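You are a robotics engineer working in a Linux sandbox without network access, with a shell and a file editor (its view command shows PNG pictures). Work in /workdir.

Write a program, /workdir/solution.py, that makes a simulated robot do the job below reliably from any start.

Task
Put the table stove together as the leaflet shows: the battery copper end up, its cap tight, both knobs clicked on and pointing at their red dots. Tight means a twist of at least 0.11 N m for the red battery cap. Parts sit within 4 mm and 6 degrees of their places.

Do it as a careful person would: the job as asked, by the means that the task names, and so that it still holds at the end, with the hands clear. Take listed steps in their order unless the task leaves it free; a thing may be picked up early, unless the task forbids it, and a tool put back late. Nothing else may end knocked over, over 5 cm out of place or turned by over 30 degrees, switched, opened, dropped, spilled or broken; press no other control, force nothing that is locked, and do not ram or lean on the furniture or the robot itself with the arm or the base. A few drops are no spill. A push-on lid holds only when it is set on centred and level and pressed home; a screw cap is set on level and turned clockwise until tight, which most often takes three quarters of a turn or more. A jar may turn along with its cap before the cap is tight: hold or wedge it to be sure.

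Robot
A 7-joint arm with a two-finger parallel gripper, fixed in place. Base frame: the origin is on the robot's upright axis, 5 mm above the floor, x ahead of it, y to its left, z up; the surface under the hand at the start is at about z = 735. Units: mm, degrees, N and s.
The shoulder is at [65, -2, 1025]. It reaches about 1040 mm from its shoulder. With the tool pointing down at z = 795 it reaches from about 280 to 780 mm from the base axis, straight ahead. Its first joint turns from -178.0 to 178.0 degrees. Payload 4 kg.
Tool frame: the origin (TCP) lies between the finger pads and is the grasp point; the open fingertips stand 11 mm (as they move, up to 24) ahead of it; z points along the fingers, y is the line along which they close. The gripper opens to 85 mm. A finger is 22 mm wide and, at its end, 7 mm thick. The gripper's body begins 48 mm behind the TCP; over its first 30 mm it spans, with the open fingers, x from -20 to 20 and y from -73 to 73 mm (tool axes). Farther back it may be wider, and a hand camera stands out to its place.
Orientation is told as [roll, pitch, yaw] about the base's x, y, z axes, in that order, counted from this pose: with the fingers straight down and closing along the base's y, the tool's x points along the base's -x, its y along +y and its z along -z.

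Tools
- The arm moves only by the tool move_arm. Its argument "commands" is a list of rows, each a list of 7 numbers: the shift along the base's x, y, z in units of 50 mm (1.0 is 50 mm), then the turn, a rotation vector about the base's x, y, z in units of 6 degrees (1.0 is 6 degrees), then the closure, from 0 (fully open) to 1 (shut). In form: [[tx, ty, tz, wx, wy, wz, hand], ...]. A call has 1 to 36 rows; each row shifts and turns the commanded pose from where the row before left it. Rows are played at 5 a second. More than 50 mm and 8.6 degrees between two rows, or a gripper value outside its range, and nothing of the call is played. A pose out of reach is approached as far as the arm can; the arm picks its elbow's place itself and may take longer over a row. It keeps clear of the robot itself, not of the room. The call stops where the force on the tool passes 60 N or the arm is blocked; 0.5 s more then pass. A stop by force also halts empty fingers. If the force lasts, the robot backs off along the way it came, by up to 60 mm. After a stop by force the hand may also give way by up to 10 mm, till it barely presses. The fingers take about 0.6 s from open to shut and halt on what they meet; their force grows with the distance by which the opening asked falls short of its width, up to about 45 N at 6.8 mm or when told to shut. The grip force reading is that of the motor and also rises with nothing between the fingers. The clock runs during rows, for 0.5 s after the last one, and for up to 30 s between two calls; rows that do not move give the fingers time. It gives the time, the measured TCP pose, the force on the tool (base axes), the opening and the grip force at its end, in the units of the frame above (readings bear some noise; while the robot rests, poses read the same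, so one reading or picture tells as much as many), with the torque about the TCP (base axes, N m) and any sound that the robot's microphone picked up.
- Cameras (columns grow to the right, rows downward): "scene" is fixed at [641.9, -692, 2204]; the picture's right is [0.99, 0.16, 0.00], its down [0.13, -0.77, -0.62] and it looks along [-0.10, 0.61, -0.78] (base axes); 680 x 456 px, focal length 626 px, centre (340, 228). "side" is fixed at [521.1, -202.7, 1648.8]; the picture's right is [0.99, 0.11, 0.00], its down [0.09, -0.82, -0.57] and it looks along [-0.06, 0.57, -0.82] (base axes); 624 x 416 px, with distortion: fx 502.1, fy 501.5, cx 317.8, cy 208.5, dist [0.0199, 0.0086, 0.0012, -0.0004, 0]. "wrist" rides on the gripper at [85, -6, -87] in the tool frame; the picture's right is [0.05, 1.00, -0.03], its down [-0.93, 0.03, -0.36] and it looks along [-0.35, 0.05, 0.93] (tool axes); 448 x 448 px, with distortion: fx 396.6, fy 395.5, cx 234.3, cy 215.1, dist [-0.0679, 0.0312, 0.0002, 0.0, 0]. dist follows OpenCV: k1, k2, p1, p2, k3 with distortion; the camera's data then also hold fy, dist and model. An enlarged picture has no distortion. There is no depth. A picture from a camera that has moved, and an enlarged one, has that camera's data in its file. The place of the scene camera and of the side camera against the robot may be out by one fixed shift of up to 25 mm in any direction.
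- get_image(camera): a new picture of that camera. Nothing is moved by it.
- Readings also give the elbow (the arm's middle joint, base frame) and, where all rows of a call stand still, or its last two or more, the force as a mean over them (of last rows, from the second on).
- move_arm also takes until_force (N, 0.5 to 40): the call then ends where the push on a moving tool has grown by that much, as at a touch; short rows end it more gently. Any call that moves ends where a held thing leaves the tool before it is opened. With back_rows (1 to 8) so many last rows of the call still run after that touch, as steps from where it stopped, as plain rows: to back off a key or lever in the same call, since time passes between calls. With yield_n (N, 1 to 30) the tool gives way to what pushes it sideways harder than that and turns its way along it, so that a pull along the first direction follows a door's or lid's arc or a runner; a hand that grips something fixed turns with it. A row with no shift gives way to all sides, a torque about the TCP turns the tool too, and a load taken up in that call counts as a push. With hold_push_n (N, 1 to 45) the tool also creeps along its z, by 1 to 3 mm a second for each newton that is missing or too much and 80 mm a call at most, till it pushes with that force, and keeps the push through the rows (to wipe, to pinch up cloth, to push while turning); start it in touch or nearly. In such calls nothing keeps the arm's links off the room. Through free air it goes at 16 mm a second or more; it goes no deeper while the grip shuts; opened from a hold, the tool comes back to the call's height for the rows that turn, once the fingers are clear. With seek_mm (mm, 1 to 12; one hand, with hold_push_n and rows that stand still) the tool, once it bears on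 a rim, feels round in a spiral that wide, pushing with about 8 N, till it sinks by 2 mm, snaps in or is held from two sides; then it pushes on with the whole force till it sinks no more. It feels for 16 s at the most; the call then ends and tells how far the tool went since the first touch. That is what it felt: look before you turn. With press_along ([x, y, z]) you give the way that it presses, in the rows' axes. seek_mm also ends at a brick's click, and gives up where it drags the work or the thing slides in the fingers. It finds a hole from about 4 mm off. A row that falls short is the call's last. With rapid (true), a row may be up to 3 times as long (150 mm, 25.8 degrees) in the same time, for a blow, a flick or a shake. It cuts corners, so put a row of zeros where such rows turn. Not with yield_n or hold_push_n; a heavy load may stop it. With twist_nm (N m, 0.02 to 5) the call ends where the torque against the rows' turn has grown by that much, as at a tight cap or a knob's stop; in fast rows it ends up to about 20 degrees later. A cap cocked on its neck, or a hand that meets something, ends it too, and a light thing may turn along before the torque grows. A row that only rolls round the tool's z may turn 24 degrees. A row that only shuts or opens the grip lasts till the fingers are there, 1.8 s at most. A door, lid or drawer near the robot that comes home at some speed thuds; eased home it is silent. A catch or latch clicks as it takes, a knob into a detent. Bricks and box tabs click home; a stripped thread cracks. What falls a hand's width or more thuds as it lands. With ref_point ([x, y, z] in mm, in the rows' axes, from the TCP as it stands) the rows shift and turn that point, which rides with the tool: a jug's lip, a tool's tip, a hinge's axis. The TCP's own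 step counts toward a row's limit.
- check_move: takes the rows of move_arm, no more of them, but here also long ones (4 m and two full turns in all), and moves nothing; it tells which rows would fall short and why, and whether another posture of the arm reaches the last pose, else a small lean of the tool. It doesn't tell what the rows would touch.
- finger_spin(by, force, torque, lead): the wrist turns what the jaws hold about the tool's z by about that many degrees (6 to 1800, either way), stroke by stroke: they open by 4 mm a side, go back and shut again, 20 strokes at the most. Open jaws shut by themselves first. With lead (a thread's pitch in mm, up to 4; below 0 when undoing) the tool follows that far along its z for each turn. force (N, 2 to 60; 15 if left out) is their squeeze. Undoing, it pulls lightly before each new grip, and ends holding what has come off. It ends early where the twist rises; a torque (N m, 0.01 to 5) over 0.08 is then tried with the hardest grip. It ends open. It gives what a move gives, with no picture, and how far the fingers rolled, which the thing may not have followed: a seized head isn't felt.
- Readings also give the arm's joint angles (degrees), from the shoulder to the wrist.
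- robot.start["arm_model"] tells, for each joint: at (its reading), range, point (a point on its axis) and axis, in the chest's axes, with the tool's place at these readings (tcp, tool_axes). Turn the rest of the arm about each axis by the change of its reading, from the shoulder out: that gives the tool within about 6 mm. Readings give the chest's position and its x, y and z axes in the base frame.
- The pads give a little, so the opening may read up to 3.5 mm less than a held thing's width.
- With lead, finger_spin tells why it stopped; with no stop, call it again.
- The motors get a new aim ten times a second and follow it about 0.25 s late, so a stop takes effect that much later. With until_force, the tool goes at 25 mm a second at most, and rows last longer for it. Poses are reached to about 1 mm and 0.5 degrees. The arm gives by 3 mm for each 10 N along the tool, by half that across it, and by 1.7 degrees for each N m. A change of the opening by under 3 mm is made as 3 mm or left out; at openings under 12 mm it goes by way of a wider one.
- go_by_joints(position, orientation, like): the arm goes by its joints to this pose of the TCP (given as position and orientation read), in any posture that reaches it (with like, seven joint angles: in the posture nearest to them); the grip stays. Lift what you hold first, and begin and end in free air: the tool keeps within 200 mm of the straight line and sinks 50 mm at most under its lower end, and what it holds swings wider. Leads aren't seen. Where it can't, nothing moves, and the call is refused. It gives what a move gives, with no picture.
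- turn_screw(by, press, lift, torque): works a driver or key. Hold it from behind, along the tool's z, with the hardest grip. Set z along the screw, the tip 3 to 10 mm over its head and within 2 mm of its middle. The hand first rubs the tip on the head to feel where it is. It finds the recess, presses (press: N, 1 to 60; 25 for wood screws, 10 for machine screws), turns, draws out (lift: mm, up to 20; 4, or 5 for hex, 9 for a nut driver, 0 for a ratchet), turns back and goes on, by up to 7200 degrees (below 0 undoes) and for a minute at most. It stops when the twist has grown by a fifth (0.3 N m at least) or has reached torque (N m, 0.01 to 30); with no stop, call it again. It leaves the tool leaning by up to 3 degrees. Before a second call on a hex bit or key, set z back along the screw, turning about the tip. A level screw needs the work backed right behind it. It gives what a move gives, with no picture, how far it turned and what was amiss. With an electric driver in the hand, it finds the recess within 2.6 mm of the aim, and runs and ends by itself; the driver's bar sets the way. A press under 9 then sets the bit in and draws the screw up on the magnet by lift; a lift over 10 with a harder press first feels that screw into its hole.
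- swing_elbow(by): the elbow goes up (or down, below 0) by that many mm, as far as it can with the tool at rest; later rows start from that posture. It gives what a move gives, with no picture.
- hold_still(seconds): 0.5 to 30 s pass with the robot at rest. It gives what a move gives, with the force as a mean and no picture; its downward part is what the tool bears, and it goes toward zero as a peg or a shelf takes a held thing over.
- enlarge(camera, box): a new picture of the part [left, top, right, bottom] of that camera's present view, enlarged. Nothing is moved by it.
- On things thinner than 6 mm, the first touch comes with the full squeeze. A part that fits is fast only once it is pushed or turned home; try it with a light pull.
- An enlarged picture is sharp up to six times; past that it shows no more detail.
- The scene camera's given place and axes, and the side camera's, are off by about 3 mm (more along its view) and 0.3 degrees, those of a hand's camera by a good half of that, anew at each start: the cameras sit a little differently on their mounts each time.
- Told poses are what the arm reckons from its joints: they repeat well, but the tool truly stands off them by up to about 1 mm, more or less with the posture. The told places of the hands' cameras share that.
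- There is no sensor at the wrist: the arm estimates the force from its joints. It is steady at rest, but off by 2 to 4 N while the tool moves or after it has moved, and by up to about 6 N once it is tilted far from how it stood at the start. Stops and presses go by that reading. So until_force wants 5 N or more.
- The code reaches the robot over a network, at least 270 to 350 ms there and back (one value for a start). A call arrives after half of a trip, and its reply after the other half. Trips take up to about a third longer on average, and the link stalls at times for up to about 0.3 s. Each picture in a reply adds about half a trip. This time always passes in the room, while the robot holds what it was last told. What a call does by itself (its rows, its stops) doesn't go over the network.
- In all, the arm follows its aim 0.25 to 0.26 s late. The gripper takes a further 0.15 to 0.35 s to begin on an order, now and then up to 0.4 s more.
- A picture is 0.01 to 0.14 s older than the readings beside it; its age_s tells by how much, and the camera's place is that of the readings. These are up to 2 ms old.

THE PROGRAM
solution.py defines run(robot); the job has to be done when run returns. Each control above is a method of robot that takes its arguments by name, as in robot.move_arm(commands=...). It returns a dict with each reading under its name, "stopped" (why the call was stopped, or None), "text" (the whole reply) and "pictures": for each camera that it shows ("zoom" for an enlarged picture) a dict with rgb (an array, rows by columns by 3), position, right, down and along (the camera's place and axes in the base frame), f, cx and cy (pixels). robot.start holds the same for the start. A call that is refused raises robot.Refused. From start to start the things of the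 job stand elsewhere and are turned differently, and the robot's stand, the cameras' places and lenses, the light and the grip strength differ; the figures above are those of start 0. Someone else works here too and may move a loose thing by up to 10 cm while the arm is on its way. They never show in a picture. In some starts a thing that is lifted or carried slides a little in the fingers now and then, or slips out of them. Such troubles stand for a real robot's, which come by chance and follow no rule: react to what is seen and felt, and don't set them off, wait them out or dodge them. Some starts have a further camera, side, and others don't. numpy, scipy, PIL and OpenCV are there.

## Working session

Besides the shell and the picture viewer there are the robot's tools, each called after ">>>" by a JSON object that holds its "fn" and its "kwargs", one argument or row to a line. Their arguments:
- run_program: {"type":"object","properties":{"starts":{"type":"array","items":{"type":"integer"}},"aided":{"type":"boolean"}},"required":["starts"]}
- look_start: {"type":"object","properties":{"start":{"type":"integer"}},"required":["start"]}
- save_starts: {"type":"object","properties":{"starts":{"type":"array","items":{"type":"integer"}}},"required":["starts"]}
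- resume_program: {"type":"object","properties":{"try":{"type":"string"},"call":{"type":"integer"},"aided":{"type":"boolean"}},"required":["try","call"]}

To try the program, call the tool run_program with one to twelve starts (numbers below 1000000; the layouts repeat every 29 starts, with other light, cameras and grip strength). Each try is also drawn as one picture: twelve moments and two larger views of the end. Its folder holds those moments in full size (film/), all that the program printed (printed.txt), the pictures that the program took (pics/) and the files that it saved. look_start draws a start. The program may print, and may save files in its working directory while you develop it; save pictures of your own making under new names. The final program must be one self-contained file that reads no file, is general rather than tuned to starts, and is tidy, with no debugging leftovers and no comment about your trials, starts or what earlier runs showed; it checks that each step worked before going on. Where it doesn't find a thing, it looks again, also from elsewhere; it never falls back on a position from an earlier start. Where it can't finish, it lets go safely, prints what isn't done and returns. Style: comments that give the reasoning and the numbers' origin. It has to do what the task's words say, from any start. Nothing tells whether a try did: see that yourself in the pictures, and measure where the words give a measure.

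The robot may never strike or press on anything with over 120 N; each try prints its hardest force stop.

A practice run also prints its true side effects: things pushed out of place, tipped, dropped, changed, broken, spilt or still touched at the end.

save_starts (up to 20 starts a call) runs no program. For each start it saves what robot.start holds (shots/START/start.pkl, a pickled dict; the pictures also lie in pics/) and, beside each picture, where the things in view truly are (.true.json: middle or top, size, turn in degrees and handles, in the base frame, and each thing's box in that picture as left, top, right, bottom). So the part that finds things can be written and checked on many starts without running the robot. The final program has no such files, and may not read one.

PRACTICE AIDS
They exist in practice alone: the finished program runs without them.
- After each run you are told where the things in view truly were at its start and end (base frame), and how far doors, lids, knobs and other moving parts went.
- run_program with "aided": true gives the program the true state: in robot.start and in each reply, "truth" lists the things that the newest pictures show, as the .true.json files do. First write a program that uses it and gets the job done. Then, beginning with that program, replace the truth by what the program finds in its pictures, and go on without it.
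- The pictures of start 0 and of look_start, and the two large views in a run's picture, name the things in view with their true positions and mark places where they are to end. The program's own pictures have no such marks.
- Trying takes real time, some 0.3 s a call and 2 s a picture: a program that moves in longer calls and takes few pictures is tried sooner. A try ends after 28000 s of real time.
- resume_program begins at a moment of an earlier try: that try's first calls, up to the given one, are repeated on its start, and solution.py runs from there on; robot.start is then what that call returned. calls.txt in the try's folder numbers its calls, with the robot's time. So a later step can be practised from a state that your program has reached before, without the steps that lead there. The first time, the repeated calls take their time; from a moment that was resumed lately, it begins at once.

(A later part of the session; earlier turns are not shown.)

```bash
cd /workdir/dev && cat p6_bench.py p7_grip.py
```

```text
# ---------------------------------------------------------------- the table

PROVEN = 0.42           # fits to the real thing stand at 0.5 to 1, chance fits under 0.4
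LEANING = (0, 14, 28)   # a part that lies on the edge of a draining board leans by up to 35 degrees


def toppled(name):
    """The other tilts at which a part can rest. A ring is the same either way up."""
    tilts = {"knob": (127, 180), "battery": (90,), "cap": (90, 180), "stand": (110, 180), "ring": (90,)}
    return tilts.get(name.split()[-1], (180,))


def board_through(points):
    """The steep board in which most of the points lie, or None."""
    triples = np.random.default_rng(0).choice(points, (200, 3))
    normals = unit(np.cross(triples[:, 1] - triples[:, 0], triples[:, 2] - triples[:, 0]))
    in_plane = abs((points - triples[:, :1]) @ normals[..., None])[..., 0] < 5
    points = points[max(in_plane & (norm(normals[:, :2], axis=1, keepdims=True) > 0.5), key=np.sum)]
    points = points[(norm(points[:, None] - points, axis=2) < 60).sum(1) > 10]
    if len(points) < 20:
        return None
    normal = np.linalg.svd(points - points.mean(0), full_matrices=False)[2][2]
    across = unit(np.cross(Z, normal))
    pose = shift(points.mean(0))
    pose[:3, :3] = np.column_stack([across, np.cross(normal, across), normal])
    local, border = apply(inverse(pose), points), np.array([25, 25, 0])
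    return Thing(Shape("leaflet", [Box(GREY, local.min(0) - border, local.max(0) + border)], 360), pose)


class Table:
    """Knows what is where on the table, and finds out by looking."""

    def __init__(self, arm):
        self.arm = arm
        self.level, self.scale, self.kit = 740.0, 1.0, catalogue(1.0)   # nominal until the stove is measured
        self.stove, self.doubted = None, True
        self.loose, self.fitted = [], []
        self.bumps = []         # where the fingers met something unseen
        self.refuted = []       # sightings that a close look didn't bear out
        self.leaflet = None
        self.workplace = None   # the lines that bound the robot, the stove and the parts as first seen
        self.held = None        # the part in the hand, in the tool's frame
        # The scene camera is trained on the work, which tells on which side of the robot it is.
        scene = camera_pose(arm.robot.start["pictures"]["scene"])
        aim = origin(scene) + axis_of(scene) * (self.level - origin(scene)[2]) / axis_of(scene)[2]
        self.bearing = heading(aim - arm.shoulder)
        self.sweeps = 0

    def at(self, seat):
        """The thing as it is when in that seat."""
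        return Thing(self.kit[seat.name], self.stove @ shift(self.scale * np.array([seat.x, seat.y, seat.z])))

    def things(self):
        return [*map(self.at, BARE_STOVE + self.fitted), *self.loose, *self.bumps]

    def in_front(self, view, thing):
        """The other things that hide some of this one."""
        return [other for other in self.things()
                if not (other.shape is thing.shape and norm(other.middle - thing.middle) < thing.shape.radius + 8)
                and other not in self.bumps and other.hides(view.eye, thing.outline[::5] + 0.5 * Z).any()]

    def outside(self, points):
        """How far the points reach out of the workplace, towards walls that the cameras can't make out."""
        if self.workplace is None:
            return 0.0
        return (points[:, :2] @ self.workplace[:, :2].T + self.workplace[:, 2]).max()

    def awkwardness(self, pose):
        """0 for a hand that points straight down with ease, no more than its own half width out of the workplace."""
        overhang = max(self.outside(apply(pose, hand_corners(0))) - 60, 0)
        return self.arm.strain(pose) + (angle_between(axis_of(pose), -Z) / 30) ** 2 + (overhang / 15) ** 2

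    def crowding(self, pose, gap, but=None):
        """0 where the hand has a centimetre of room, rising to infinite where it would touch."""
        others = [thing for thing in (*self.things(), self.leaflet) if thing and thing is not but]
        room = min(hand_room(pose, gap, thing) for thing in others)
        return np.inf if room < 1 else 3 * ramp(room, 10, 1) ** 2

    def travel(self, goal):
        """Up, across and down to the goal: just over whatever stands near the way, so that nothing can fall far."""
        arm = self.arm
        outline = hand_corners(round(min(arm.opening, arm.gap)))
        if self.held:
            outline = np.vstack([outline, self.held.outline])
        way = [arm.pose, *arm.way(arm.pose, goal, ROW_MM - 5)]
        track = np.array([origin(pose) for pose in way])
        # A pot stand, the tallest part, reaches 70 mm over the table on a board and 120 on the stove.
        tops = [self.level + 120] if self.doubted else [self.level + 70] + [
            thing.outline[:, 2].max() for thing in self.things()
            if norm((track - thing.middle)[:, :2], axis=1).min() < thing.shape.extent + 220]

        def cleared(pose):
            pose = arm.drawn_in(shift(Z * max(0, max(tops) + 15 - apply(pose, outline)[:, 2].min())) @ pose)
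            while self.leaflet and hand_room(pose, arm.opening, self.leaflet) < 10:
                pose = shift(10 * unit((arm.shoulder - origin(pose)) * [1, 1, 0])) @ pose
            return pose

        arm.go(*map(cleared, way), goal)
        # Left alone the elbow drifts sideways, which Arm.posture doesn't reckon with.
        if abs(arm.joints[2]) > 30:
            arm.call("swing_elbow", by=300)

    def vantages(self, points, distance):
        """Tool poses of one attitude that look at each of the points from above."""
        arm = self.arm
        sideways = unit(np.cross(np.mean(points, axis=0) - arm.shoulder, Z))
        choices = [[arm.aimed(point, distance, turn(lean * sideways) @ turn(yaw * Z) @ DOWN) for point in points]
                   for lean in (0, 15, 30, 45) for yaw in range(0, 360, 15)]
        return min(choices, key=lambda poses: max(map(self.awkwardness, poses))
                   + abs(arm.posture(poses[0])[2] - arm.joints[6]) / 400
                   + 50 * any(self.leaflet and hand_room(pose, FULL_GAP, self.leaflet) < 10 for pose in poses))

    def overlook(self, eye, aim):
        """A wide view from high over the table. Eye and aim are each an angle from the bearing and a reach."""
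        arm = self.arm
        upright = turn((self.bearing + aim[0] + 90) * Z) @ DOWN
        eye, aim = (np.r_[arm.shoulder[:2], self.level] + turn((self.bearing + side) * Z)[:3, 0] * reach
                    for side, reach in (eye, aim))
        eye += min(2 * arm.f * SEARCH_GRAIN, 620) * Z
        arm.opening = FULL_GAP      # that puts the fingers in the picture's corners
        self.travel(shift(eye) @ swing(-Z, aim - eye) @ upright @ inverse(arm.mount))
        return arm.panorama()

    def sweep(self):
        """Overlapping views of the arc that the arm can reach. The hand keeps to the middle, away from any wall."""
        sides = np.linspace(-42, 42, 4 + self.sweeps % 2)
        self.sweeps += 1
        if wrap(heading(origin(self.arm.pose) - self.arm.shoulder) - self.bearing) > 0:
            sides = sides[::-1]
        return [self.overlook((0.7 * side, 560), (side, 590)) for side in sides]

    def find_leaflet(self):
        """The leaflet leans close behind the stove. Its print, seen from two places, shows what to keep off."""
        self.bearing = heading(origin(self.stove) - self.arm.shoulder)
        points = printed_points(*(self.overlook((side, 530), (0, 860)) for side in (-7, 7)))
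        points = points[points[:, 2] > self.level + 25]
        self.leaflet = board_through(points) if len(points) else None

    def survey(self):
        self.doubted = True
        views = self.sweep()
        self.find_stove(views)
        if not self.leaflet:
            self.find_leaflet()
        self.measure_stove()
        self.list_parts(views)
        if self.workplace is None:
            sure = [self.at(BARE_STOVE[0]), *(thing for thing in self.loose if standing(thing) > PROVEN)]
            self.workplace = ConvexHull(np.vstack([self.arm.shoulder, *(t.outline for t in sure)])[:, :2]).equations
        self.doubted = False

    def landmarks(self):
        """The three seats that show where the stove is: the top of each burner and of the well."""
        tops = [[boss, *(seat for seat in stack if seat in self.fitted)][-1] for boss, _, *stack, _ in BURNERS]
        return [*tops, CAP if CAP in self.fitted else WELL]

    def stove_through(self, sightings, top):
        """From sightings (seat, view, thing) and the height of its top: the stove's pose, scale and misfit."""
        plan = np.array([complex(seat.x, seat.y) for seat, _, _ in sightings])
        found = [view.on_level(view.project(thing.middle), top + seat.z * self.scale + thing.shape.middle[2])
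                 for seat, view, thing in sightings]
        found = np.array([complex(x, y) for x, y, _ in found])
        factor, middle = np.polyfit(plan, found, 1)
        pose = shift([middle.real, middle.imag, top]) @ turn(np.angle(factor, deg=True) * Z)
        return pose, abs(factor), abs(factor * plan + middle - found).max()

    def find_stove(self, views):
        """Takes the pair of burners that lie the right distance apart and have the well beside them."""
        *burners, well = self.landmarks()
        top = self.level + BODY_HEIGHT * self.scale
        sightings = [[(seat, view, thing) for view in views
                      for thing in search(view, self.kit[seat.name], top + seat.z, [0])
                      if standing(thing) > 0.25 and abs(thing.foot - top - seat.z) < 45] for seat in burners]
        best = 0
        for pair in itertools.product(*sightings):
            stove, scale, _ = self.stove_through(pair, top)
            if abs(scale - 1) < 0.1:
                third = Thing(self.kit[well.name], stove @ shift(scale * np.array([well.x, well.y, well.z])))
                proof = max(standing(refind(view, third, 3, 1)) for view in views) ** 2
                proof *= np.prod([standing(thing) for _, _, thing in pair])
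                if proof > best:
                    best, self.stove = proof, stove
        if best < 0.35 ** 4:
            raise Trouble("the stove wasn't found")

    def measure_stove(self):
        """Close looks at the landmarks. The arm's own travel between them gives the stove's size."""
        seats, sightings = self.landmarks(), []
        for seat, pose in zip(seats, self.vantages([self.at(seat).middle for seat in seats], 200)):
            rough = self.at(seat)
            self.travel(pose)
            view = self.arm.look(rough.outline, 25)
            sightings.append((seat, view, [*search(view, rough.shape, rough.foot, [0], places=2), rough][0]))
        for _ in range(3):
            sightings = [(seat, view, fit(view, Thing(self.kit[seat.name], shift(mark.middle - mark.shape.middle)),
                                          (5, 5, 10), 0.2)) for seat, view, mark in sightings]
            top = np.mean([mark.foot - seat.z * self.scale for seat, _, mark in sightings[:2]])
            if self.fitted:     # size and height are known best from the bare stove
                top = self.level + BODY_HEIGHT * self.scale
            stove, scale, misfit = self.stove_through(sightings, top)
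            if misfit > 3 or abs(scale - 1) > 0.1 or min(mark.quality for _, _, mark in sightings) < 0.3:
                raise Trouble("the stove isn't where it seemed to be")
            if not self.fitted:
                self.scale, self.kit = scale, catalogue(scale)
        self.stove, self.level = stove, top - BODY_HEIGHT * self.scale

    def may_lie(self, thing, slack):
        """Whether a loose part can be there: on the table, a board or the stove, and inside nothing."""
        stove = [self.at(seat) for seat in BARE_STOVE + self.fitted]
        taken = any(other.shape is thing.shape and norm(thing.middle - other.middle) < 20 for other in stove)
        printed = self.leaflet and self.leaflet.hides(self.arm.shoulder + 500 * Z, thing.middle[None])[0]
        if taken or printed or self.outside(thing.middle[None]) > 130:
            return False
        apart = min(other.distance(thing.outline[::3]).min() for other in stove)
        height = thing.foot - self.level
        return min(apart, height) > -slack and min(apart, height - 2 * MAT_HEIGHT) < slack

    def list_parts(self, views):
        """Shares out the sightings, the best first, so that no two parts claim one place."""
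        def promise(thing):
            return standing(thing) - 0.2 * sum(
                old.shape.name == thing.shape.name and norm(old.middle - thing.middle) < 25 for old in self.refuted)

        wanted = [seat.name for seat in STEPS if seat not in self.fitted]
        self.loose = []
        for fallen in (False, True):
            sightings = [thing for name in sorted(set(wanted)) for view in views for thing in search(
                view, self.kit[name], self.level + MAT_HEIGHT / 2, (*LEANING, *toppled(name)) if fallen else [0],
                lambda thing: thing.foot < self.level + 30 and self.may_lie(thing, 18))]
            for thing in sorted(sightings, key=promise, reverse=True):
                apart = all(norm((thing.middle - other.middle)[:2]) > 0.7 * (thing.shape.radius + other.shape.radius)
                            for other in self.loose)
                if thing.shape.name in wanted and apart and standing(thing) > (0.3 if fallen else PROVEN):
                    wanted.remove(thing.shape.name)
                    self.loose.append(thing)

    def settled(self, view, thing):
        """A part that is nearly level at the height of the table or of a board is exactly so."""
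        if tilt_of(thing.pose) > np.clip(np.degrees(2 / thing.shape.radius), 2, 8):
            return thing
        thing = thing.moved(swing(axis_of(thing.pose), Z, thing.middle))
        rise = min(self.level - thing.foot, self.level + MAT_HEIGHT * self.scale - thing.foot, key=abs)
        sight = thing.middle - view.eye
        return thing.moved(shift(sight * rise / sight[2])) if abs(rise) < 5 else thing

    def inspect(self, name, place):
        """The loose part of that name within some 13 cm of the place, measured from near by; or None."""
        shape, top, roughs = self.kit[name], origin(self.stove)[2], []
        place = np.r_[place[:2], min(place[2], top)]
        self.travel(self.vantages([place], 270)[0])
        wide = self.arm.look(place[None], 200)
        for level, tilts in itertools.product((self.level + MAT_HEIGHT / 2, top + 5, top + 30), (LEANING, toppled(name))):
            roughs += search(wide, shape, level, tilts, lambda thing: self.may_lie(thing, 12), places=3)
            if any(standing(rough) > PROVEN and norm(rough.middle - place) < 25 for rough in roughs):
                break
        for rough in sorted((rough for rough in roughs if standing(rough) > 0.3), key=standing, reverse=True)[:4]:
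            near = self.arm.look(rough.outline, 12)
            found = [fit(near, rough, (3, 3, 6), 6)]
            for tilts in (LEANING, toppled(name)):
                found += search(near, shape, rough.foot, tilts, lambda thing: self.may_lie(thing, 8), places=1)
            best = max(found, key=explained)
            if standing(best) > PROVEN and self.may_lie(best, 8):
                return self.settled(near, best)
        return None

    def leads(self, seat):
        """Where to look for the seat's part: where one was last seen, the nearest first; then on the stove."""
        known = [thing for thing in self.loose if thing.shape.name == seat.name]
        for lead in sorted(known, key=lambda thing: norm(thing.middle - self.at(seat).middle)):
            self.loose.remove(lead)
            yield lead.middle
            self.refuted.append(lead)
        yield from apply(self.stove, [(-BURNER_X, 0, 0), (BURNER_X, 0, 0)])

    def locate(self, seat):
        """A loose part for the seat. If no lead turns one up, all is surveyed anew."""
        for place in self.leads(seat):
            if part := self.inspect(seat.name, place):
                self.loose = [thing for thing in self.loose if norm(thing.middle - part.middle) > 12] + [part]
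                return part
        self.doubted = True
        raise Trouble(f"the {seat.name} wasn't found")


# ---------------------------------------------------------------- choosing a grip

SIDE_ROOM = 6.0     # between each pad and the part on the way in: twice the error of a close look
TIP_ROOM = 2.2      # under the fingertips


@dataclass(eq=False)
class Grip:
    tool: np.ndarray    # in the part's frame
    width: float
    cost: float = 0.0

    @property
    def opening(self):
        return min(self.width + 2 * SIDE_ROOM, FULL_GAP)

    def too_low(self, pose, floor):
        """By how much the hand lacks room over the floor when the part has that pose."""
        # Shutting brings the fingertips forward, and the pads give by up to 3 mm.
        corners = np.vstack([hand_corners(round(gap)) for gap in (self.width - 3, self.opening)])
        room = np.where(corners[:, 2] > -45, TIP_ROOM, MAT_HEIGHT + 6)
        return (floor + room - apply(pose @ self.tool, corners)[:, 2]).max()


def grips(table, part):
    """Every way in which the arm can take the part as it lies. The hand may lean in the plane of its pads."""
    for hold in holds(part.shape, table.scale):
        for yaw, lean in itertools.product(range(0, 360, hold.period), range(-180, 180, 6)):
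            tool = turn(yaw * Z) @ hold.tool @ turn(lean * Y)
            up = (part.pose @ tool)[2, :3]
            if up[2] > -0.45:
                continue
            # A leaning pad takes the part nearer to its lower corner.
            grip = Grip(tool @ shift([np.clip(14 * up[0], -5, 5), 0, hold.bite - fingertip(hold.width - 3)]), hold.width)
            back = max(0, grip.too_low(part.pose, part.foot) / -up[2])
            if tool[2, 2] < -0.7:   # nor may the tips pass the part's underside, where its seat will be
                back = max(back, grip.too_low(np.eye(4), 0) / -tool[2, 2])
            grip.tool = grip.tool @ shift(-back * Z)
            grip.cost = hold.cost + table.awkwardness(part.pose @ grip.tool) / 2 + abs(lean) / 60 + back / 5
            if back < hold.bite + 1 and grip.cost < np.inf:
                yield grip


def best_transfer(table, part, goals):
    """The least cost, with its grip and goal, that leaves the hand room at both ends; infinite if none does.

    goals(grip) yields the poses in which the part may end, each with a cost."""
    arm, options = table.arm, []
    for grip in grips(table, part):
        roll = arm.posture(part.pose @ grip.tool)[2]
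        for goal, cost in goals(grip):
            rolling = abs(roll - arm.joints[6]) + abs(arm.posture(goal @ grip.tool)[2] - roll)
            options.append((grip.cost + cost + table.awkwardness(goal @ grip.tool) + rolling / 600, grip, goal))
    at_start = functools.cache(lambda grip: table.crowding(part.pose @ grip.tool, grip.opening, part))
    best, least = (None, None), np.inf
    for cost, grip, goal in sorted(options, key=lambda option: option[0]):
        if cost >= least:
            break
        if cost + at_start(grip) < least:
            # Raised, so that the seat right under the fingertips doesn't count as crowding.
            cost += at_start(grip) + table.crowding(shift(8 * Z) @ goal @ grip.tool, grip.opening, part)
            if cost < least:
                best, least = (grip, goal), cost
    return least, *best
```

```bash
cd /workdir/dev && cat p8_job.py hooks.py
```

```text
# ---------------------------------------------------------------- the job

STANDOFF = 45.0     # a last look is taken from here, with the fingers still above every low part
ATTEMPTS = 10       # for one step; turning a part over takes up to two of them
DETOUR = 7.0        # the cost of setting a part down and taking it anew; a plain transfer costs 0 to 3
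STROKE = 90         # degrees; longer strokes would force the cap sideways by the camera's error
TWIST = 0.4         # N m: the 0.11 asked for, and 0.26 by which the reading can swing with no load


class Fitter:
    """Carries out the leaflet's steps."""

    def __init__(self, robot):
        self.arm = Arm(robot)
        self.table = Table(self.arm)
        self.grip = None
        self.clicked = []   # the seats at which a knob was heard to take
        self.vacated = []   # parts as they lay before they were taken: places known to bear a part

    def in_seat(self, seat, grip):
        """The poses that fill the seat, if this grip comes at it steeply enough."""
        place = self.table.at(seat)
        if angle_between(axis_of(grip.tool), -Z) < 43:
            for yaw in range(0, 360, place.shape.period or 30):
                yield place.pose @ turn(yaw * Z), 0

    def set_down(self, shape, spot, grip):
        """Poses on the spot, as upright as the hand can manage. Within its tipping angle a part falls onto its base."""
        closing, tipping = grip.tool[:3, 1], 0.8 * heading((shape.middle[2], shape.radius))
        for tilt in (-90, *np.linspace(-tipping, tipping, 9), 90):
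            pose = turn(tilt * closing) @ shift(-shape.middle)
            pose = shift(-Thing(shape, pose).foot * Z) @ pose
            # A hand that leans far can't go all the way down, and a squat part may drop that little.
            drop = max(grip.too_low(pose, 0), 0)
            if (pose @ grip.tool)[2, 2] < -0.3 and drop < tipping / 3:
                for yaw in range(0, 360, 30):
                    yield shift(spot + drop * Z) @ turn(yaw * Z) @ pose, drop / 4 + (
                        10 if abs(tilt) == 90 else 3 * (tilt / tipping) ** 2)

    def free_spot(self, part):
        """Of the places where a part has lain: a level and roomy one, in easy reach."""
        def merit(former):
            room = min(thing.distance(former.middle[None], 150)[0] for thing in self.table.things() if thing is not part)
            reach = norm((former.middle - self.arm.shoulder)[:2])
            return (min(room - part.shape.radius, 40) + former.shape.radius - 5 * tilt_of(former.pose)
                    - abs(reach - 560) / 10 - 1000 * (former.foot > self.table.level + 25))

        former = max([*self.vacated, part], key=merit)
        return np.array([*former.middle[:2], former.foot])

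    def plan(self, part, seat):
        """A grip, a goal, and whether that is the seat. A toppled part is first stood up elsewhere."""
        cost, grip, goal = best_transfer(self.table, part, functools.partial(self.in_seat, seat))
        if cost > DETOUR:
            aside = best_transfer(self.table, part, functools.partial(self.set_down, part.shape, self.free_spot(part)))
            if aside[0] + DETOUR < cost:
                return *aside[1:], False
        if not grip:
            self.table.bumps.clear()
            raise Trouble(f"the hand can't get at the {seat.name}")
        return grip, goal, True

    def lift(self, height):
        """Whether what is held comes up freely. A knob or a cap that has taken hold is not torn off."""
        arm = self.arm
        return not arm.move(arm.drawn_in(shift(height * Z) @ arm.pose), pause=0, until_force=2 * TOUCH)["stopped"]

    def pick(self, part, grip):
        arm, table, name = self.arm, self.table, part.shape.name
        self.grip, arm.opening = grip, grip.opening
        table.travel(part.pose @ grip.tool @ shift(-STANDOFF * Z))
        view = arm.look(part.outline, 8)
        seen = table.settled(view, refind(view, part, 3, 4, table.in_front(view, part)))
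        if seen.seen < 0.25:
            seen = part
        elif seen.quality < 0.6 * part.quality:
            raise Trouble(f"the {name} is no longer where it was")
        pose = seen.pose @ grip.tool
        if arm.move(pose @ shift((10 - STANDOFF) * Z), pose, until_force=TOUCH)["stopped"]:
            if norm(origin(arm.pose) - origin(pose)) > 2:
                table.bumps.append(Thing(footprint_shape(round(arm.gap)), arm.pose))
                raise Trouble(f"the fingers met something beside the {name}")
        arm.set_opening(0)
        if not max(grip.width - 4, 1.5) < arm.gap < grip.width + 3:
            raise Trouble(f"the fingers missed the {name}")
        if not self.lift(20):
            raise Trouble(f"the {name} didn't come up")
        table.loose.remove(part)
        table.bumps.clear()
        table.held = seen.moved(inverse(pose))
        self.vacated.append(seen)

    def see_held(self, view, doubt):
        """Measures the part in the fingers. The pads leave it free only to slide and turn in their plane."""
        tool, held = self.arm.pose, self.table.held
        tip = fingertip(self.arm.gap) * Z

        def after(slide, lean):
            start = held.moved(tool @ shift(slide) @ turn(lean * Y, tip))
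            return fit(view, start, (doubt, 1.5, doubt), (0.1, 2 * doubt, 0.1), frame=tool)

        part = after((0, 0, 0), 0)
        if part.quality < 0.55:
            doubt = 3
            part = max((after((x, 0, z), lean) for x in (-6, 0, 6) for z in (0, 6) for lean in (-15, 0, 15)),
                       key=lambda thing: thing.quality)
        if part.quality < PROVEN or self.arm.gap < 1.5:
            raise Trouble(f"the {held.shape.name} has slipped in the fingers")
        self.table.held = part.moved(inverse(tool))
        return part

    def line_up(self, seat, goal):
        """Brings the held part over its seat. Seen in one picture with its mate, the camera's errors cancel."""
        arm, table = self.arm, self.table
        proof = 0
        table.travel(shift((seat.entry + STANDOFF) * Z) @ goal @ inverse(table.held.pose))
        for doubt, height in ((2.5, 14), (1.0, 6)):
            mate = table.at(seat.mate)
            view = arm.look(np.vstack([table.held.moved(arm.pose).outline, mate.outline]), 8)
            blockers = [self.see_held(view, doubt), *table.in_front(view, mate)]
            seen = (fit if proof else refind)(view, mate, (doubt, doubt, 0.4), 0.1, blockers)
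            if seen.quality > PROVEN and seen.seen > 0.3 * proof + 0.1:
                correction, proof = shift((seen.middle - mate.middle) * [1, 1, 0]), seen.seen
                table.stove, goal = correction @ table.stove, correction @ goal
            if not proof:
                table.doubted = True
                raise Trouble(f"the {seat.mate.name} isn't where it was")
            arm.go(shift((seat.entry + height) * Z) @ goal @ inverse(table.held.pose), until_force=2 * TOUCH)
        return goal

    def lower_in(self, seat, goal):
        """Lowers the held part until it bears. If it stops on a rim it is lined up anew, then felt in."""
        arm = self.arm
        for feel in (False, True, True):
            goal = self.line_up(seat, goal)
            pose = goal @ inverse(self.table.held.pose)
            down_to = origin(pose)[2] + seat.proud + 2.5     # half of the shallowest seat's depth
            arm.heard = ""
            arm.move(shift((seat.entry + 3) * Z) @ pose, shift(-4 * Z) @ pose, step=2, until_force=TOUCH)
            if arm.gap < 1.5:
                raise Trouble(f"the {seat.name} has slipped out of the fingers")
            if feel and origin(arm.pose)[2] > down_to:
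                arm.move(pause=3, hold_push_n=8, seek_mm=4, press_along=[0, 0, -1])
            if origin(arm.pose)[2] < down_to:
                return
            if not self.lift(seat.entry + 10):
                break
        raise Trouble(f"the {seat.name} doesn't go in")

    def click_on(self, seat):
        """Presses the knob ever harder until it is heard to take."""
        forces = [20, 32, 45, 45]
        while "snap" not in self.arm.heard and "click" not in self.arm.heard:
            if not forces:
                raise Trouble("the knob didn't click")
            self.arm.move(pause=7, hold_push_n=forces.pop(0), press_along=[0, 0, -1])
        self.clicked.append(seat)

    def let_go(self):
        """Opens, draws back, and notes where the part was left."""
        arm, table = self.arm, self.table
        if table.held:
            table.loose.append(table.held.moved(arm.pose))
        arm.set_opening(max(self.grip.opening, arm.gap + 4))
        table.held = self.grip = None
        arm.go(arm.drawn_in(arm.pose @ shift(-STANDOFF * Z)))

    def see_seated(self, seat):
        """The part as seen in its seat, or None. The limits keep a millimetre and a degree inside the task's."""
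        play = seat.proud / 2   # a cap may be anywhere on its thread
        place = self.table.at(seat).moved(shift(play * Z * (seat is CAP)))
        view = self.arm.look(place.outline, 8)
        # Of the battery only the end shows: too little to tell its lean, which the well limits anyway.
        part = fit(view, place, 3, 0.5 if seat is BATTERY else 3, self.table.in_front(view, place))
        off = part.middle - place.middle
        askew = norm(turn_vector(part.pose @ inverse(place.pose))) if place.shape.period else tilt_of(part.pose)
        good = part.quality > PROVEN and part.coloured > 0.3 and norm(off[:2]) < 3 and abs(off[2]) < 3 + play
        return part if good and askew < 5 and (seat in self.clicked or seat not in KNOBS) else None

    def screw_tight(self, cap):
        """Turns the cap in strokes until it stops the hand, or no longer sinks, twice running."""
        arm, table, signs = self.arm, self.table, 0

        def stroke_end(grip):
            if arm.posture(cap.pose @ grip.tool)[2] > STROKE - 160:
                yield cap.pose @ turn(-STROKE * Z), 0

        cap = Thing(cap.shape, shift(origin(cap.pose)))
        self.grip = best_transfer(table, cap, stroke_end)[1]
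        if not self.grip:
            raise Trouble("the hand can't turn the battery cap")
        table.travel(cap.pose @ self.grip.tool @ shift(-STANDOFF * Z))
        arm.go(cap.pose @ self.grip.tool, until_force=2 * TOUCH)
        home, stopped = origin(table.at(CAP).pose)[2], None
        # The thread has just under three turns of 2 mm, so a free stroke sinks the cap by half a millimetre.
        for count in range(22):
            view = arm.look(cap.outline, 6)
            seen = fit(view, cap, 1.5, 0.1)
            if seen.quality < PROVEN:
                break
            resists = stopped or (count and cap.foot - seen.foot < 0.15)
            signs = signs + 1 if resists and seen.foot < home + CAP.proud / 2 else 0
            cap = Thing(cap.shape, shift(origin(seen.pose)))
            arc = [cap.pose @ turn(-angle * Z) @ self.grip.tool for angle in np.linspace(0, STROKE, 13)]
            arm.set_opening(0)
            if signs == 2:
                # A stop makes the hand spring back and ease the cap, so the last turn runs on till the pads slip.
                arm.move(*arc[1:4])
                self.let_go()
                return
            stopped = arm.move(*(shift(-Z) @ pose for pose in arc[1:]), pause=0, twist_nm=TWIST)["stopped"]
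            arm.set_opening(self.grip.opening)
            reached = np.argmin([norm(turn_vector(pose @ inverse(arm.pose))) for pose in arc])
            arm.go(*arc[reached::-1])
        raise Trouble("the battery cap doesn't get tight")

    def set_aside(self, goal):
        """Sets the held part down on the table or a board."""
        pose = goal @ inverse(self.table.held.pose)
        self.table.travel(self.arm.drawn_in(shift(25 * Z) @ pose))
        self.arm.move(shift(-2 * Z) @ pose, step=2.5, until_force=TOUCH)
        self.let_go()

    def carry_in(self, seat):
        """Takes a part to the seat. False if it was only stood up for the next attempt."""
        part = self.table.locate(seat)
        grip, goal, direct = self.plan(part, seat)
        self.pick(part, grip)
        if not direct:
            self.set_aside(goal)
            return False
        self.lower_in(seat, goal)
        if seat in KNOBS:
            self.click_on(seat)
        self.let_go()
        return True

    def attempt(self, seat):
        """One go at a step; True if the step is then done."""
        table = self.table

        def left_there():
            return [thing for thing in table.loose if thing.shape.name == seat.name
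                    and norm((thing.middle - table.at(seat).middle)[:2]) < 30]

        part = None
        if left_there():
            table.travel(table.vantages([table.at(seat).middle], 220)[0])
            part = self.see_seated(seat)
        if not part:
            if not self.carry_in(seat):
                return False
            if not (part := self.see_seated(seat)):
                raise Trouble(f"the {seat.name} doesn't sit in its place")
        if seat is CAP:
            self.screw_tight(part)
        for lead in left_there():
            table.loose.remove(lead)
        table.fitted.append(seat)
        return True

    def recover(self):
        """Gets the hand empty and clear after a mishap; a part that is still held is set down."""
        arm, table = self.arm, self.table
        if table.held and arm.set_opening(0)["finger_gap"] > 1.5 and self.lift(STANDOFF):
            part, grip = table.held.moved(arm.pose), Grip(inverse(table.held.pose), self.grip.width)
            goals = [(cost + table.awkwardness(goal @ grip.tool) + table.crowding(goal @ grip.tool, grip.opening), goal)
                     for goal, cost in self.set_down(part.shape, self.free_spot(part), grip)]
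            self.set_aside(min([(99, self.vacated[-1].pose), *goals], key=lambda option: option[0])[1])
        elif self.grip:
            self.let_go()

    def do(self, seat):
        """Whether the step could be done. Each attempt begins with an empty hand and a new look."""
        for count in range(ATTEMPTS):
            try:
                self.recover()
                if self.table.doubted or count % 4 == 3:
                    self.table.survey()
                if self.attempt(seat):
                    return True
            except Trouble as trouble:
                print(f"{seat.name}: {trouble}")
        with contextlib.suppress(Trouble):
            self.recover()
        return False

    def confirm(self, seat):
        """Looks again at a part that later work may have shifted, and sets it right if so."""
        self.table.fitted.remove(seat)
        self.table.loose.append(self.table.at(seat))
        return self.do(seat)


def run(robot):
    fitter = Fitter(robot)
    fitter.arm.calibrate()
    # The pot stands alone lie open and loose, right beside the knobs and the cap.
    if all(map(fitter.do, STEPS)) and all(fitter.confirm(stack[-1]) for stack in BURNERS):
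        print("The stove is put together.")
    else:
        print("Not done:", ", ".join(seat.name for seat in STEPS if seat not in fitter.table.fitted))
    with contextlib.suppress(Trouble):
        fitter.arm.go(fitter.arm.drawn_in(shift(80 * Z) @ fitter.arm.pose))




# ======================= DEV HOOKS
import pickle, sys, time, traceback
np.set_printoptions(precision=1, suppress=True, linewidth=200)
_LOG = dict(views=[], fits=[], calls=[]); _S = dict(n=0, truth=[], depth=0, t=0)
_NAME = {'iron pot stand': 'pot stand', 'stove knob': 'knob', 'red battery cap': 'battery cap'}
_call = Arm.call
def _hcall(self, control, **a):
    _S['n'] += 1
    p0 = self.pose
    r = _call(self, control, **a)
    _LOG['calls'].append((_S['n'], control, a, p0, self.pose, self.gap))
    if r.get('truth'): _S['truth'] = r['truth']
    if control != 'enlarge':
        _S['t'] = r.get('time_s', 0)
        extra = {k: v for k, v in r.items() if k not in _KEYS and 'allow' not in k and 'stopped' not in k and k != 'mean force'}
        opts = {k: v for k, v in a.items() if k != 'commands'}
        print(f"   #{_S['n']} {r.get('time_s')} {control[:6]} n{len(a.get('commands', []))} {opts or ''} p{r.get('position')} o{r.get('orientation')} F{r.get('force')} T{r.get('torque')} g{r.get('finger_gap')}/{r.get('gripper_force')} j{np.round(self.joints).astype(int)[[2, 5, 6]]} {r['stopped'] or ''} {extra or ''}")
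    return r
_KEYS = ['stopped', 'text', 'time_s', 'position', 'orientation', 'force', 'torque', 'finger_gap', 'gripper_force', 'joint angles', 'elbow', 'chest position', 'chest axes', 'pictures', 'arm_model', 'truth']
Arm.call = _hcall
_view = Arm.view
def _hview(self, picture):
    v = _view(self, picture); v.no = len(_LOG['views'])
    _LOG['views'].append(dict(png=cv2.imencode('.png', v.rgb)[1], pose=v.pose, f=v.f, centre=v.centre, tool=self.pose, gap=self.gap, call=_S['n'], truth=_S['truth']))
    if globals().get('CAPTRUTH'): print('  cap', [(x['centre'], x['yaw']) for x in _S['truth'] if x['name'] in ('red battery cap', 'table stove')])
    return v
Arm.view = _hview
def _say(tag, view, prior, t):
    tr = [x for x in _S['truth'] if _NAME.get(x['name'], x['name']) == t.shape.name]
    e = ''
    if tr:
        x = min(tr, key=lambda x: norm(t.middle - x['centre'])); e = f"err{t.middle - x['centre']} truetilt {x['tilt']}"
    d = '' if prior is None else f"d{t.middle - prior.middle} {turn_vector(t.pose @ inverse(prior.pose))}"
    print(f"  v{view.no} {tag} {t.shape.name} q{t.quality:.2f} s{t.seen:.2f} c{t.coloured:.1f} at{t.middle} tilt {tilt_of(t.pose):.1f} {d} {e}")
    _LOG['fits'].append(dict(view=view.no, tag=tag, name=t.shape.name, pose=t.pose, prior=None if prior is None else prior.pose, q=t.quality, h=t.shape.height))
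_fit = fit
def fit(view, thing, *a, **k):
    t = _fit(view, thing, *a, **k)
    f = sys._getframe(1)
    while f.f_code.co_name.startswith('<') or f.f_code.co_name == 'refind': f = f.f_back
    if not _S['depth'] and f.f_code.co_name not in ('find_stove', 'calibrate'): _say(f.f_code.co_name, view, thing, t)
    return t
_search = search
def search(view, *a, **k):
    _S['depth'] += 1
    try: found = _search(view, *a, **k)
    finally: _S['depth'] -= 1
    if view.size[0] < 500:
        for t in found[:2]: _say('search', view, None, t)
    return found
def _wrap(cls, name, after=None):
    if not hasattr(cls, name): return
    f = getattr(cls, name)
    def g(self, *a, **k):
        t0 = time.process_time()
        print(f"> {name}", *[getattr(x, 'name', '') for x in a[:1]], f"#{_S['n']}")
        r = f(self, *a, **k)
        if after: after(self, r, time.process_time() - t0, *a)
        return r
    setattr(cls, name, g)
_wrap(Table, 'find_stove', lambda s, r, t, *a: print('  stove', origin(s.stove), round(heading(s.stove[:, 0]), 1), f'{t:.1f}s'))
_wrap(Table, 'measure_stove', lambda s, r, t, *a: print('  stove', origin(s.stove), round(heading(s.stove[:, 0]), 1), 'scale %.4f level %.1f' % (s.scale, s.level), [x for x in _S['truth'] if x['name'] == 'table stove']))
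_wrap(Table, 'list_parts', lambda s, r, t, *a: print(f'  {len(s.loose)} parts {t:.1f}s', [(x.shape.name, x.middle.round().tolist(), round(float(x.quality), 2), round(tilt_of(x.pose))) for x in s.loose]))
_wrap(Fitter, 'plan', lambda s, r, t, part, *a: print(f'  plan {t:.1f}s', r and ('cost %.2f' % r[0].cost, 'width %.1f' % r[0].width, 'lean pick %.0f drop %.0f' % (180 - tilt_of(part.pose @ r[0].tool), 180 - tilt_of(r[1] @ r[0].tool)), origin(r[0].tool))))
for _n in ('do', 'set_aside', 'screw_tight'): _wrap(Fitter, _n)
_wrap(Arm, 'calibrate', lambda s, r, t: print('  calib', s.camera_error))
_wrap(Table, 'find_leaflet', lambda s, r, t: (_LOG.update(leaflet=s.leaflet and (s.leaflet.pose, s.leaflet.shape.solids[0].low, s.leaflet.shape.solids[0].high)), print('  leaflet', s.leaflet and (s.leaflet.middle, s.leaflet.shape.solids[0].high - s.leaflet.shape.solids[0].low))))
_run = run
def run(robot):
    try:
        globals().get('experiment', _run)(robot)
    except Exception:
        print(traceback.format_exc())
    _LOG['truth'] = _S['truth']; _LOG['truth0'] = robot.start.get('truth')
    pickle.dump(_LOG, open('log.pkl', 'wb'))
    print(' ' * 2700 + '\n', f"END calls {_S['n']} t {_S['t']} cpu {time.process_time():.0f}")
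```

```bash
cd /workdir/runs && for s in 0 3 4 8 13 16 17; do echo "== $s"; ls 016_start$s; tail -3 016_start$s/printed.txt | cut -c1-200; tail -2 016_start$s/calls.txt 2>/dev/null | cut -c1-200; done; free -m; nproc; cat /sys/fs/cgroup/memory.max 2>/dev/null; cat /sys/fs/cgroup/memory.events 2>/dev/null; cat /sys/fs/cgroup/memory.peak 2>/dev/null
```

```text
== 0
calls.txt
film
film.png
pics
printed.txt
solution.py
  v9 measure_stove well q0.78 s1.00 c1.0 at[429.1 307.8 799.3] tilt 0.0 d[-0. -0. -0.] [-0. -0. -0.] 
  stove [390.5 443.  793.5] -42.1 scale 1.0056 level 733.7 [{'name': 'table stove', 'centre': [391.0, 444.0, 775.0], 'size': [306.0, 226.0, 80.0], 'yaw': -42.0, 'tilt': 0, 'foot_top_z': [735.0, 815.0]
> list_parts  #40
39 50.3 s move_arm
40 50.6 s enlarge
== 3
pics
printed.txt
solution.py
  v9 measure_stove well q0.72 s1.00 c1.0 at[384.9 188.4 796.3] tilt 0.1 d[-0. -0. -0.] [ 0.1 -0.1 -0. ] 
  stove [378.9 328.3 790.9] -55.5 scale 1.0009 level 731.3 [{'name': 'table stove', 'centre': [379.0, 328.0, 772.0], 'size': [304.0, 224.0, 80.0], 'yaw': -56.0, 'tilt': 0, 'foot_top_z': [732.0, 812.0]
> list_parts  #40
== 4
pics
printed.txt
solution.py
   #13 17.6 move_a n8  p[423.0, 395.8, 1248.3] o[-8.0, 31.5, -134.4] F[2.7, -0.3, -0.4] T[0.02, 0.31, 0.37] g85.2/0.0 j[-10  72   5]  
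   #18 22.2 move_a n8  p[258.0, 496.3, 1251.1] o[-16.6, 32.0, -110.7] F[0.1, 1.0, -0.8] T[-0.06, 0.0, 0.24] g85.2/0.1 j[-21  74  16]  
> find_stove  #22
== 8
pics
printed.txt
solution.py
  v9 measure_stove well q0.70 s1.00 c1.0 at[634.3 141.4 805.7] tilt 0.1 d[-0.1 -0.  -0.3] [ 0.  -0.1  0. ] 
  stove [492.9 180.8 799.6] 16.4 scale 1.0484 level 737.2 [{'name': 'table stove', 'centre': [493.0, 182.0, 780.0], 'size': [319.0, 235.0, 84.0], 'yaw': 16.0, 'tilt': 0, 'foot_top_z': [738.0, 822.0]}]
> list_parts  #38
== 13
pics
printed.txt
solution.py
  v9 measure_stove well q0.67 s1.00 c1.0 at[382.9 233.7 813.1] tilt 0.0 d[-0.1 -0.  -0.1] [-0.  0.  0.] 
  stove [524.8 255.8 808.1] -139.2 scale 1.0240 level 747.2 [{'name': 'table stove', 'centre': [526.0, 257.0, 790.0], 'size': [312.0, 230.0, 82.0], 'yaw': -139.0, 'tilt': 0, 'foot_top_z': [749.0, 830.
> list_parts  #39
== 16
pics
printed.txt
solution.py
   #19 20.7 move_a n8  p[579.7, 65.8, 1251.1] o[16.8, 26.4, -176.5] F[-1.7, 3.1, -1.7] T[-0.41, -0.34, -0.23] g85.0/0.0 j[48 83 -7]  
   #20 22.5 swing_ n0 {'by': 300} p[579.6, 66.1, 1251.3] o[16.8, 26.4, -176.5] F[-0.3, 0.1, -1.4] T[-0.03, -0.09, -0.06] g85.0/0.1 j[ 25  84 -14]  {'out of reach, approached as far as the arm can': 'r
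> find_stove  #24
== 17
pics
printed.txt
solution.py
  v9 measure_stove well q0.72 s1.00 c1.0 at[236.7 316.5 794. ] tilt 0.0 d[0. 0. 0.] [-0. -0.  0.] 
  stove [371.9 345.8 788.9] -135.9 scale 0.9875 level 730.1 [{'name': 'table stove', 'centre': [372.0, 346.0, 771.0], 'size': [300.0, 221.0, 79.0], 'yaw': -136.0, 'tilt': 0, 'foot_top_z': [731.0, 810.
> list_parts  #39
               total        used        free      shared  buff/cache   available
Mem:            3984         352        3456          13         399        3632
Swap:              0           0           0
2
```

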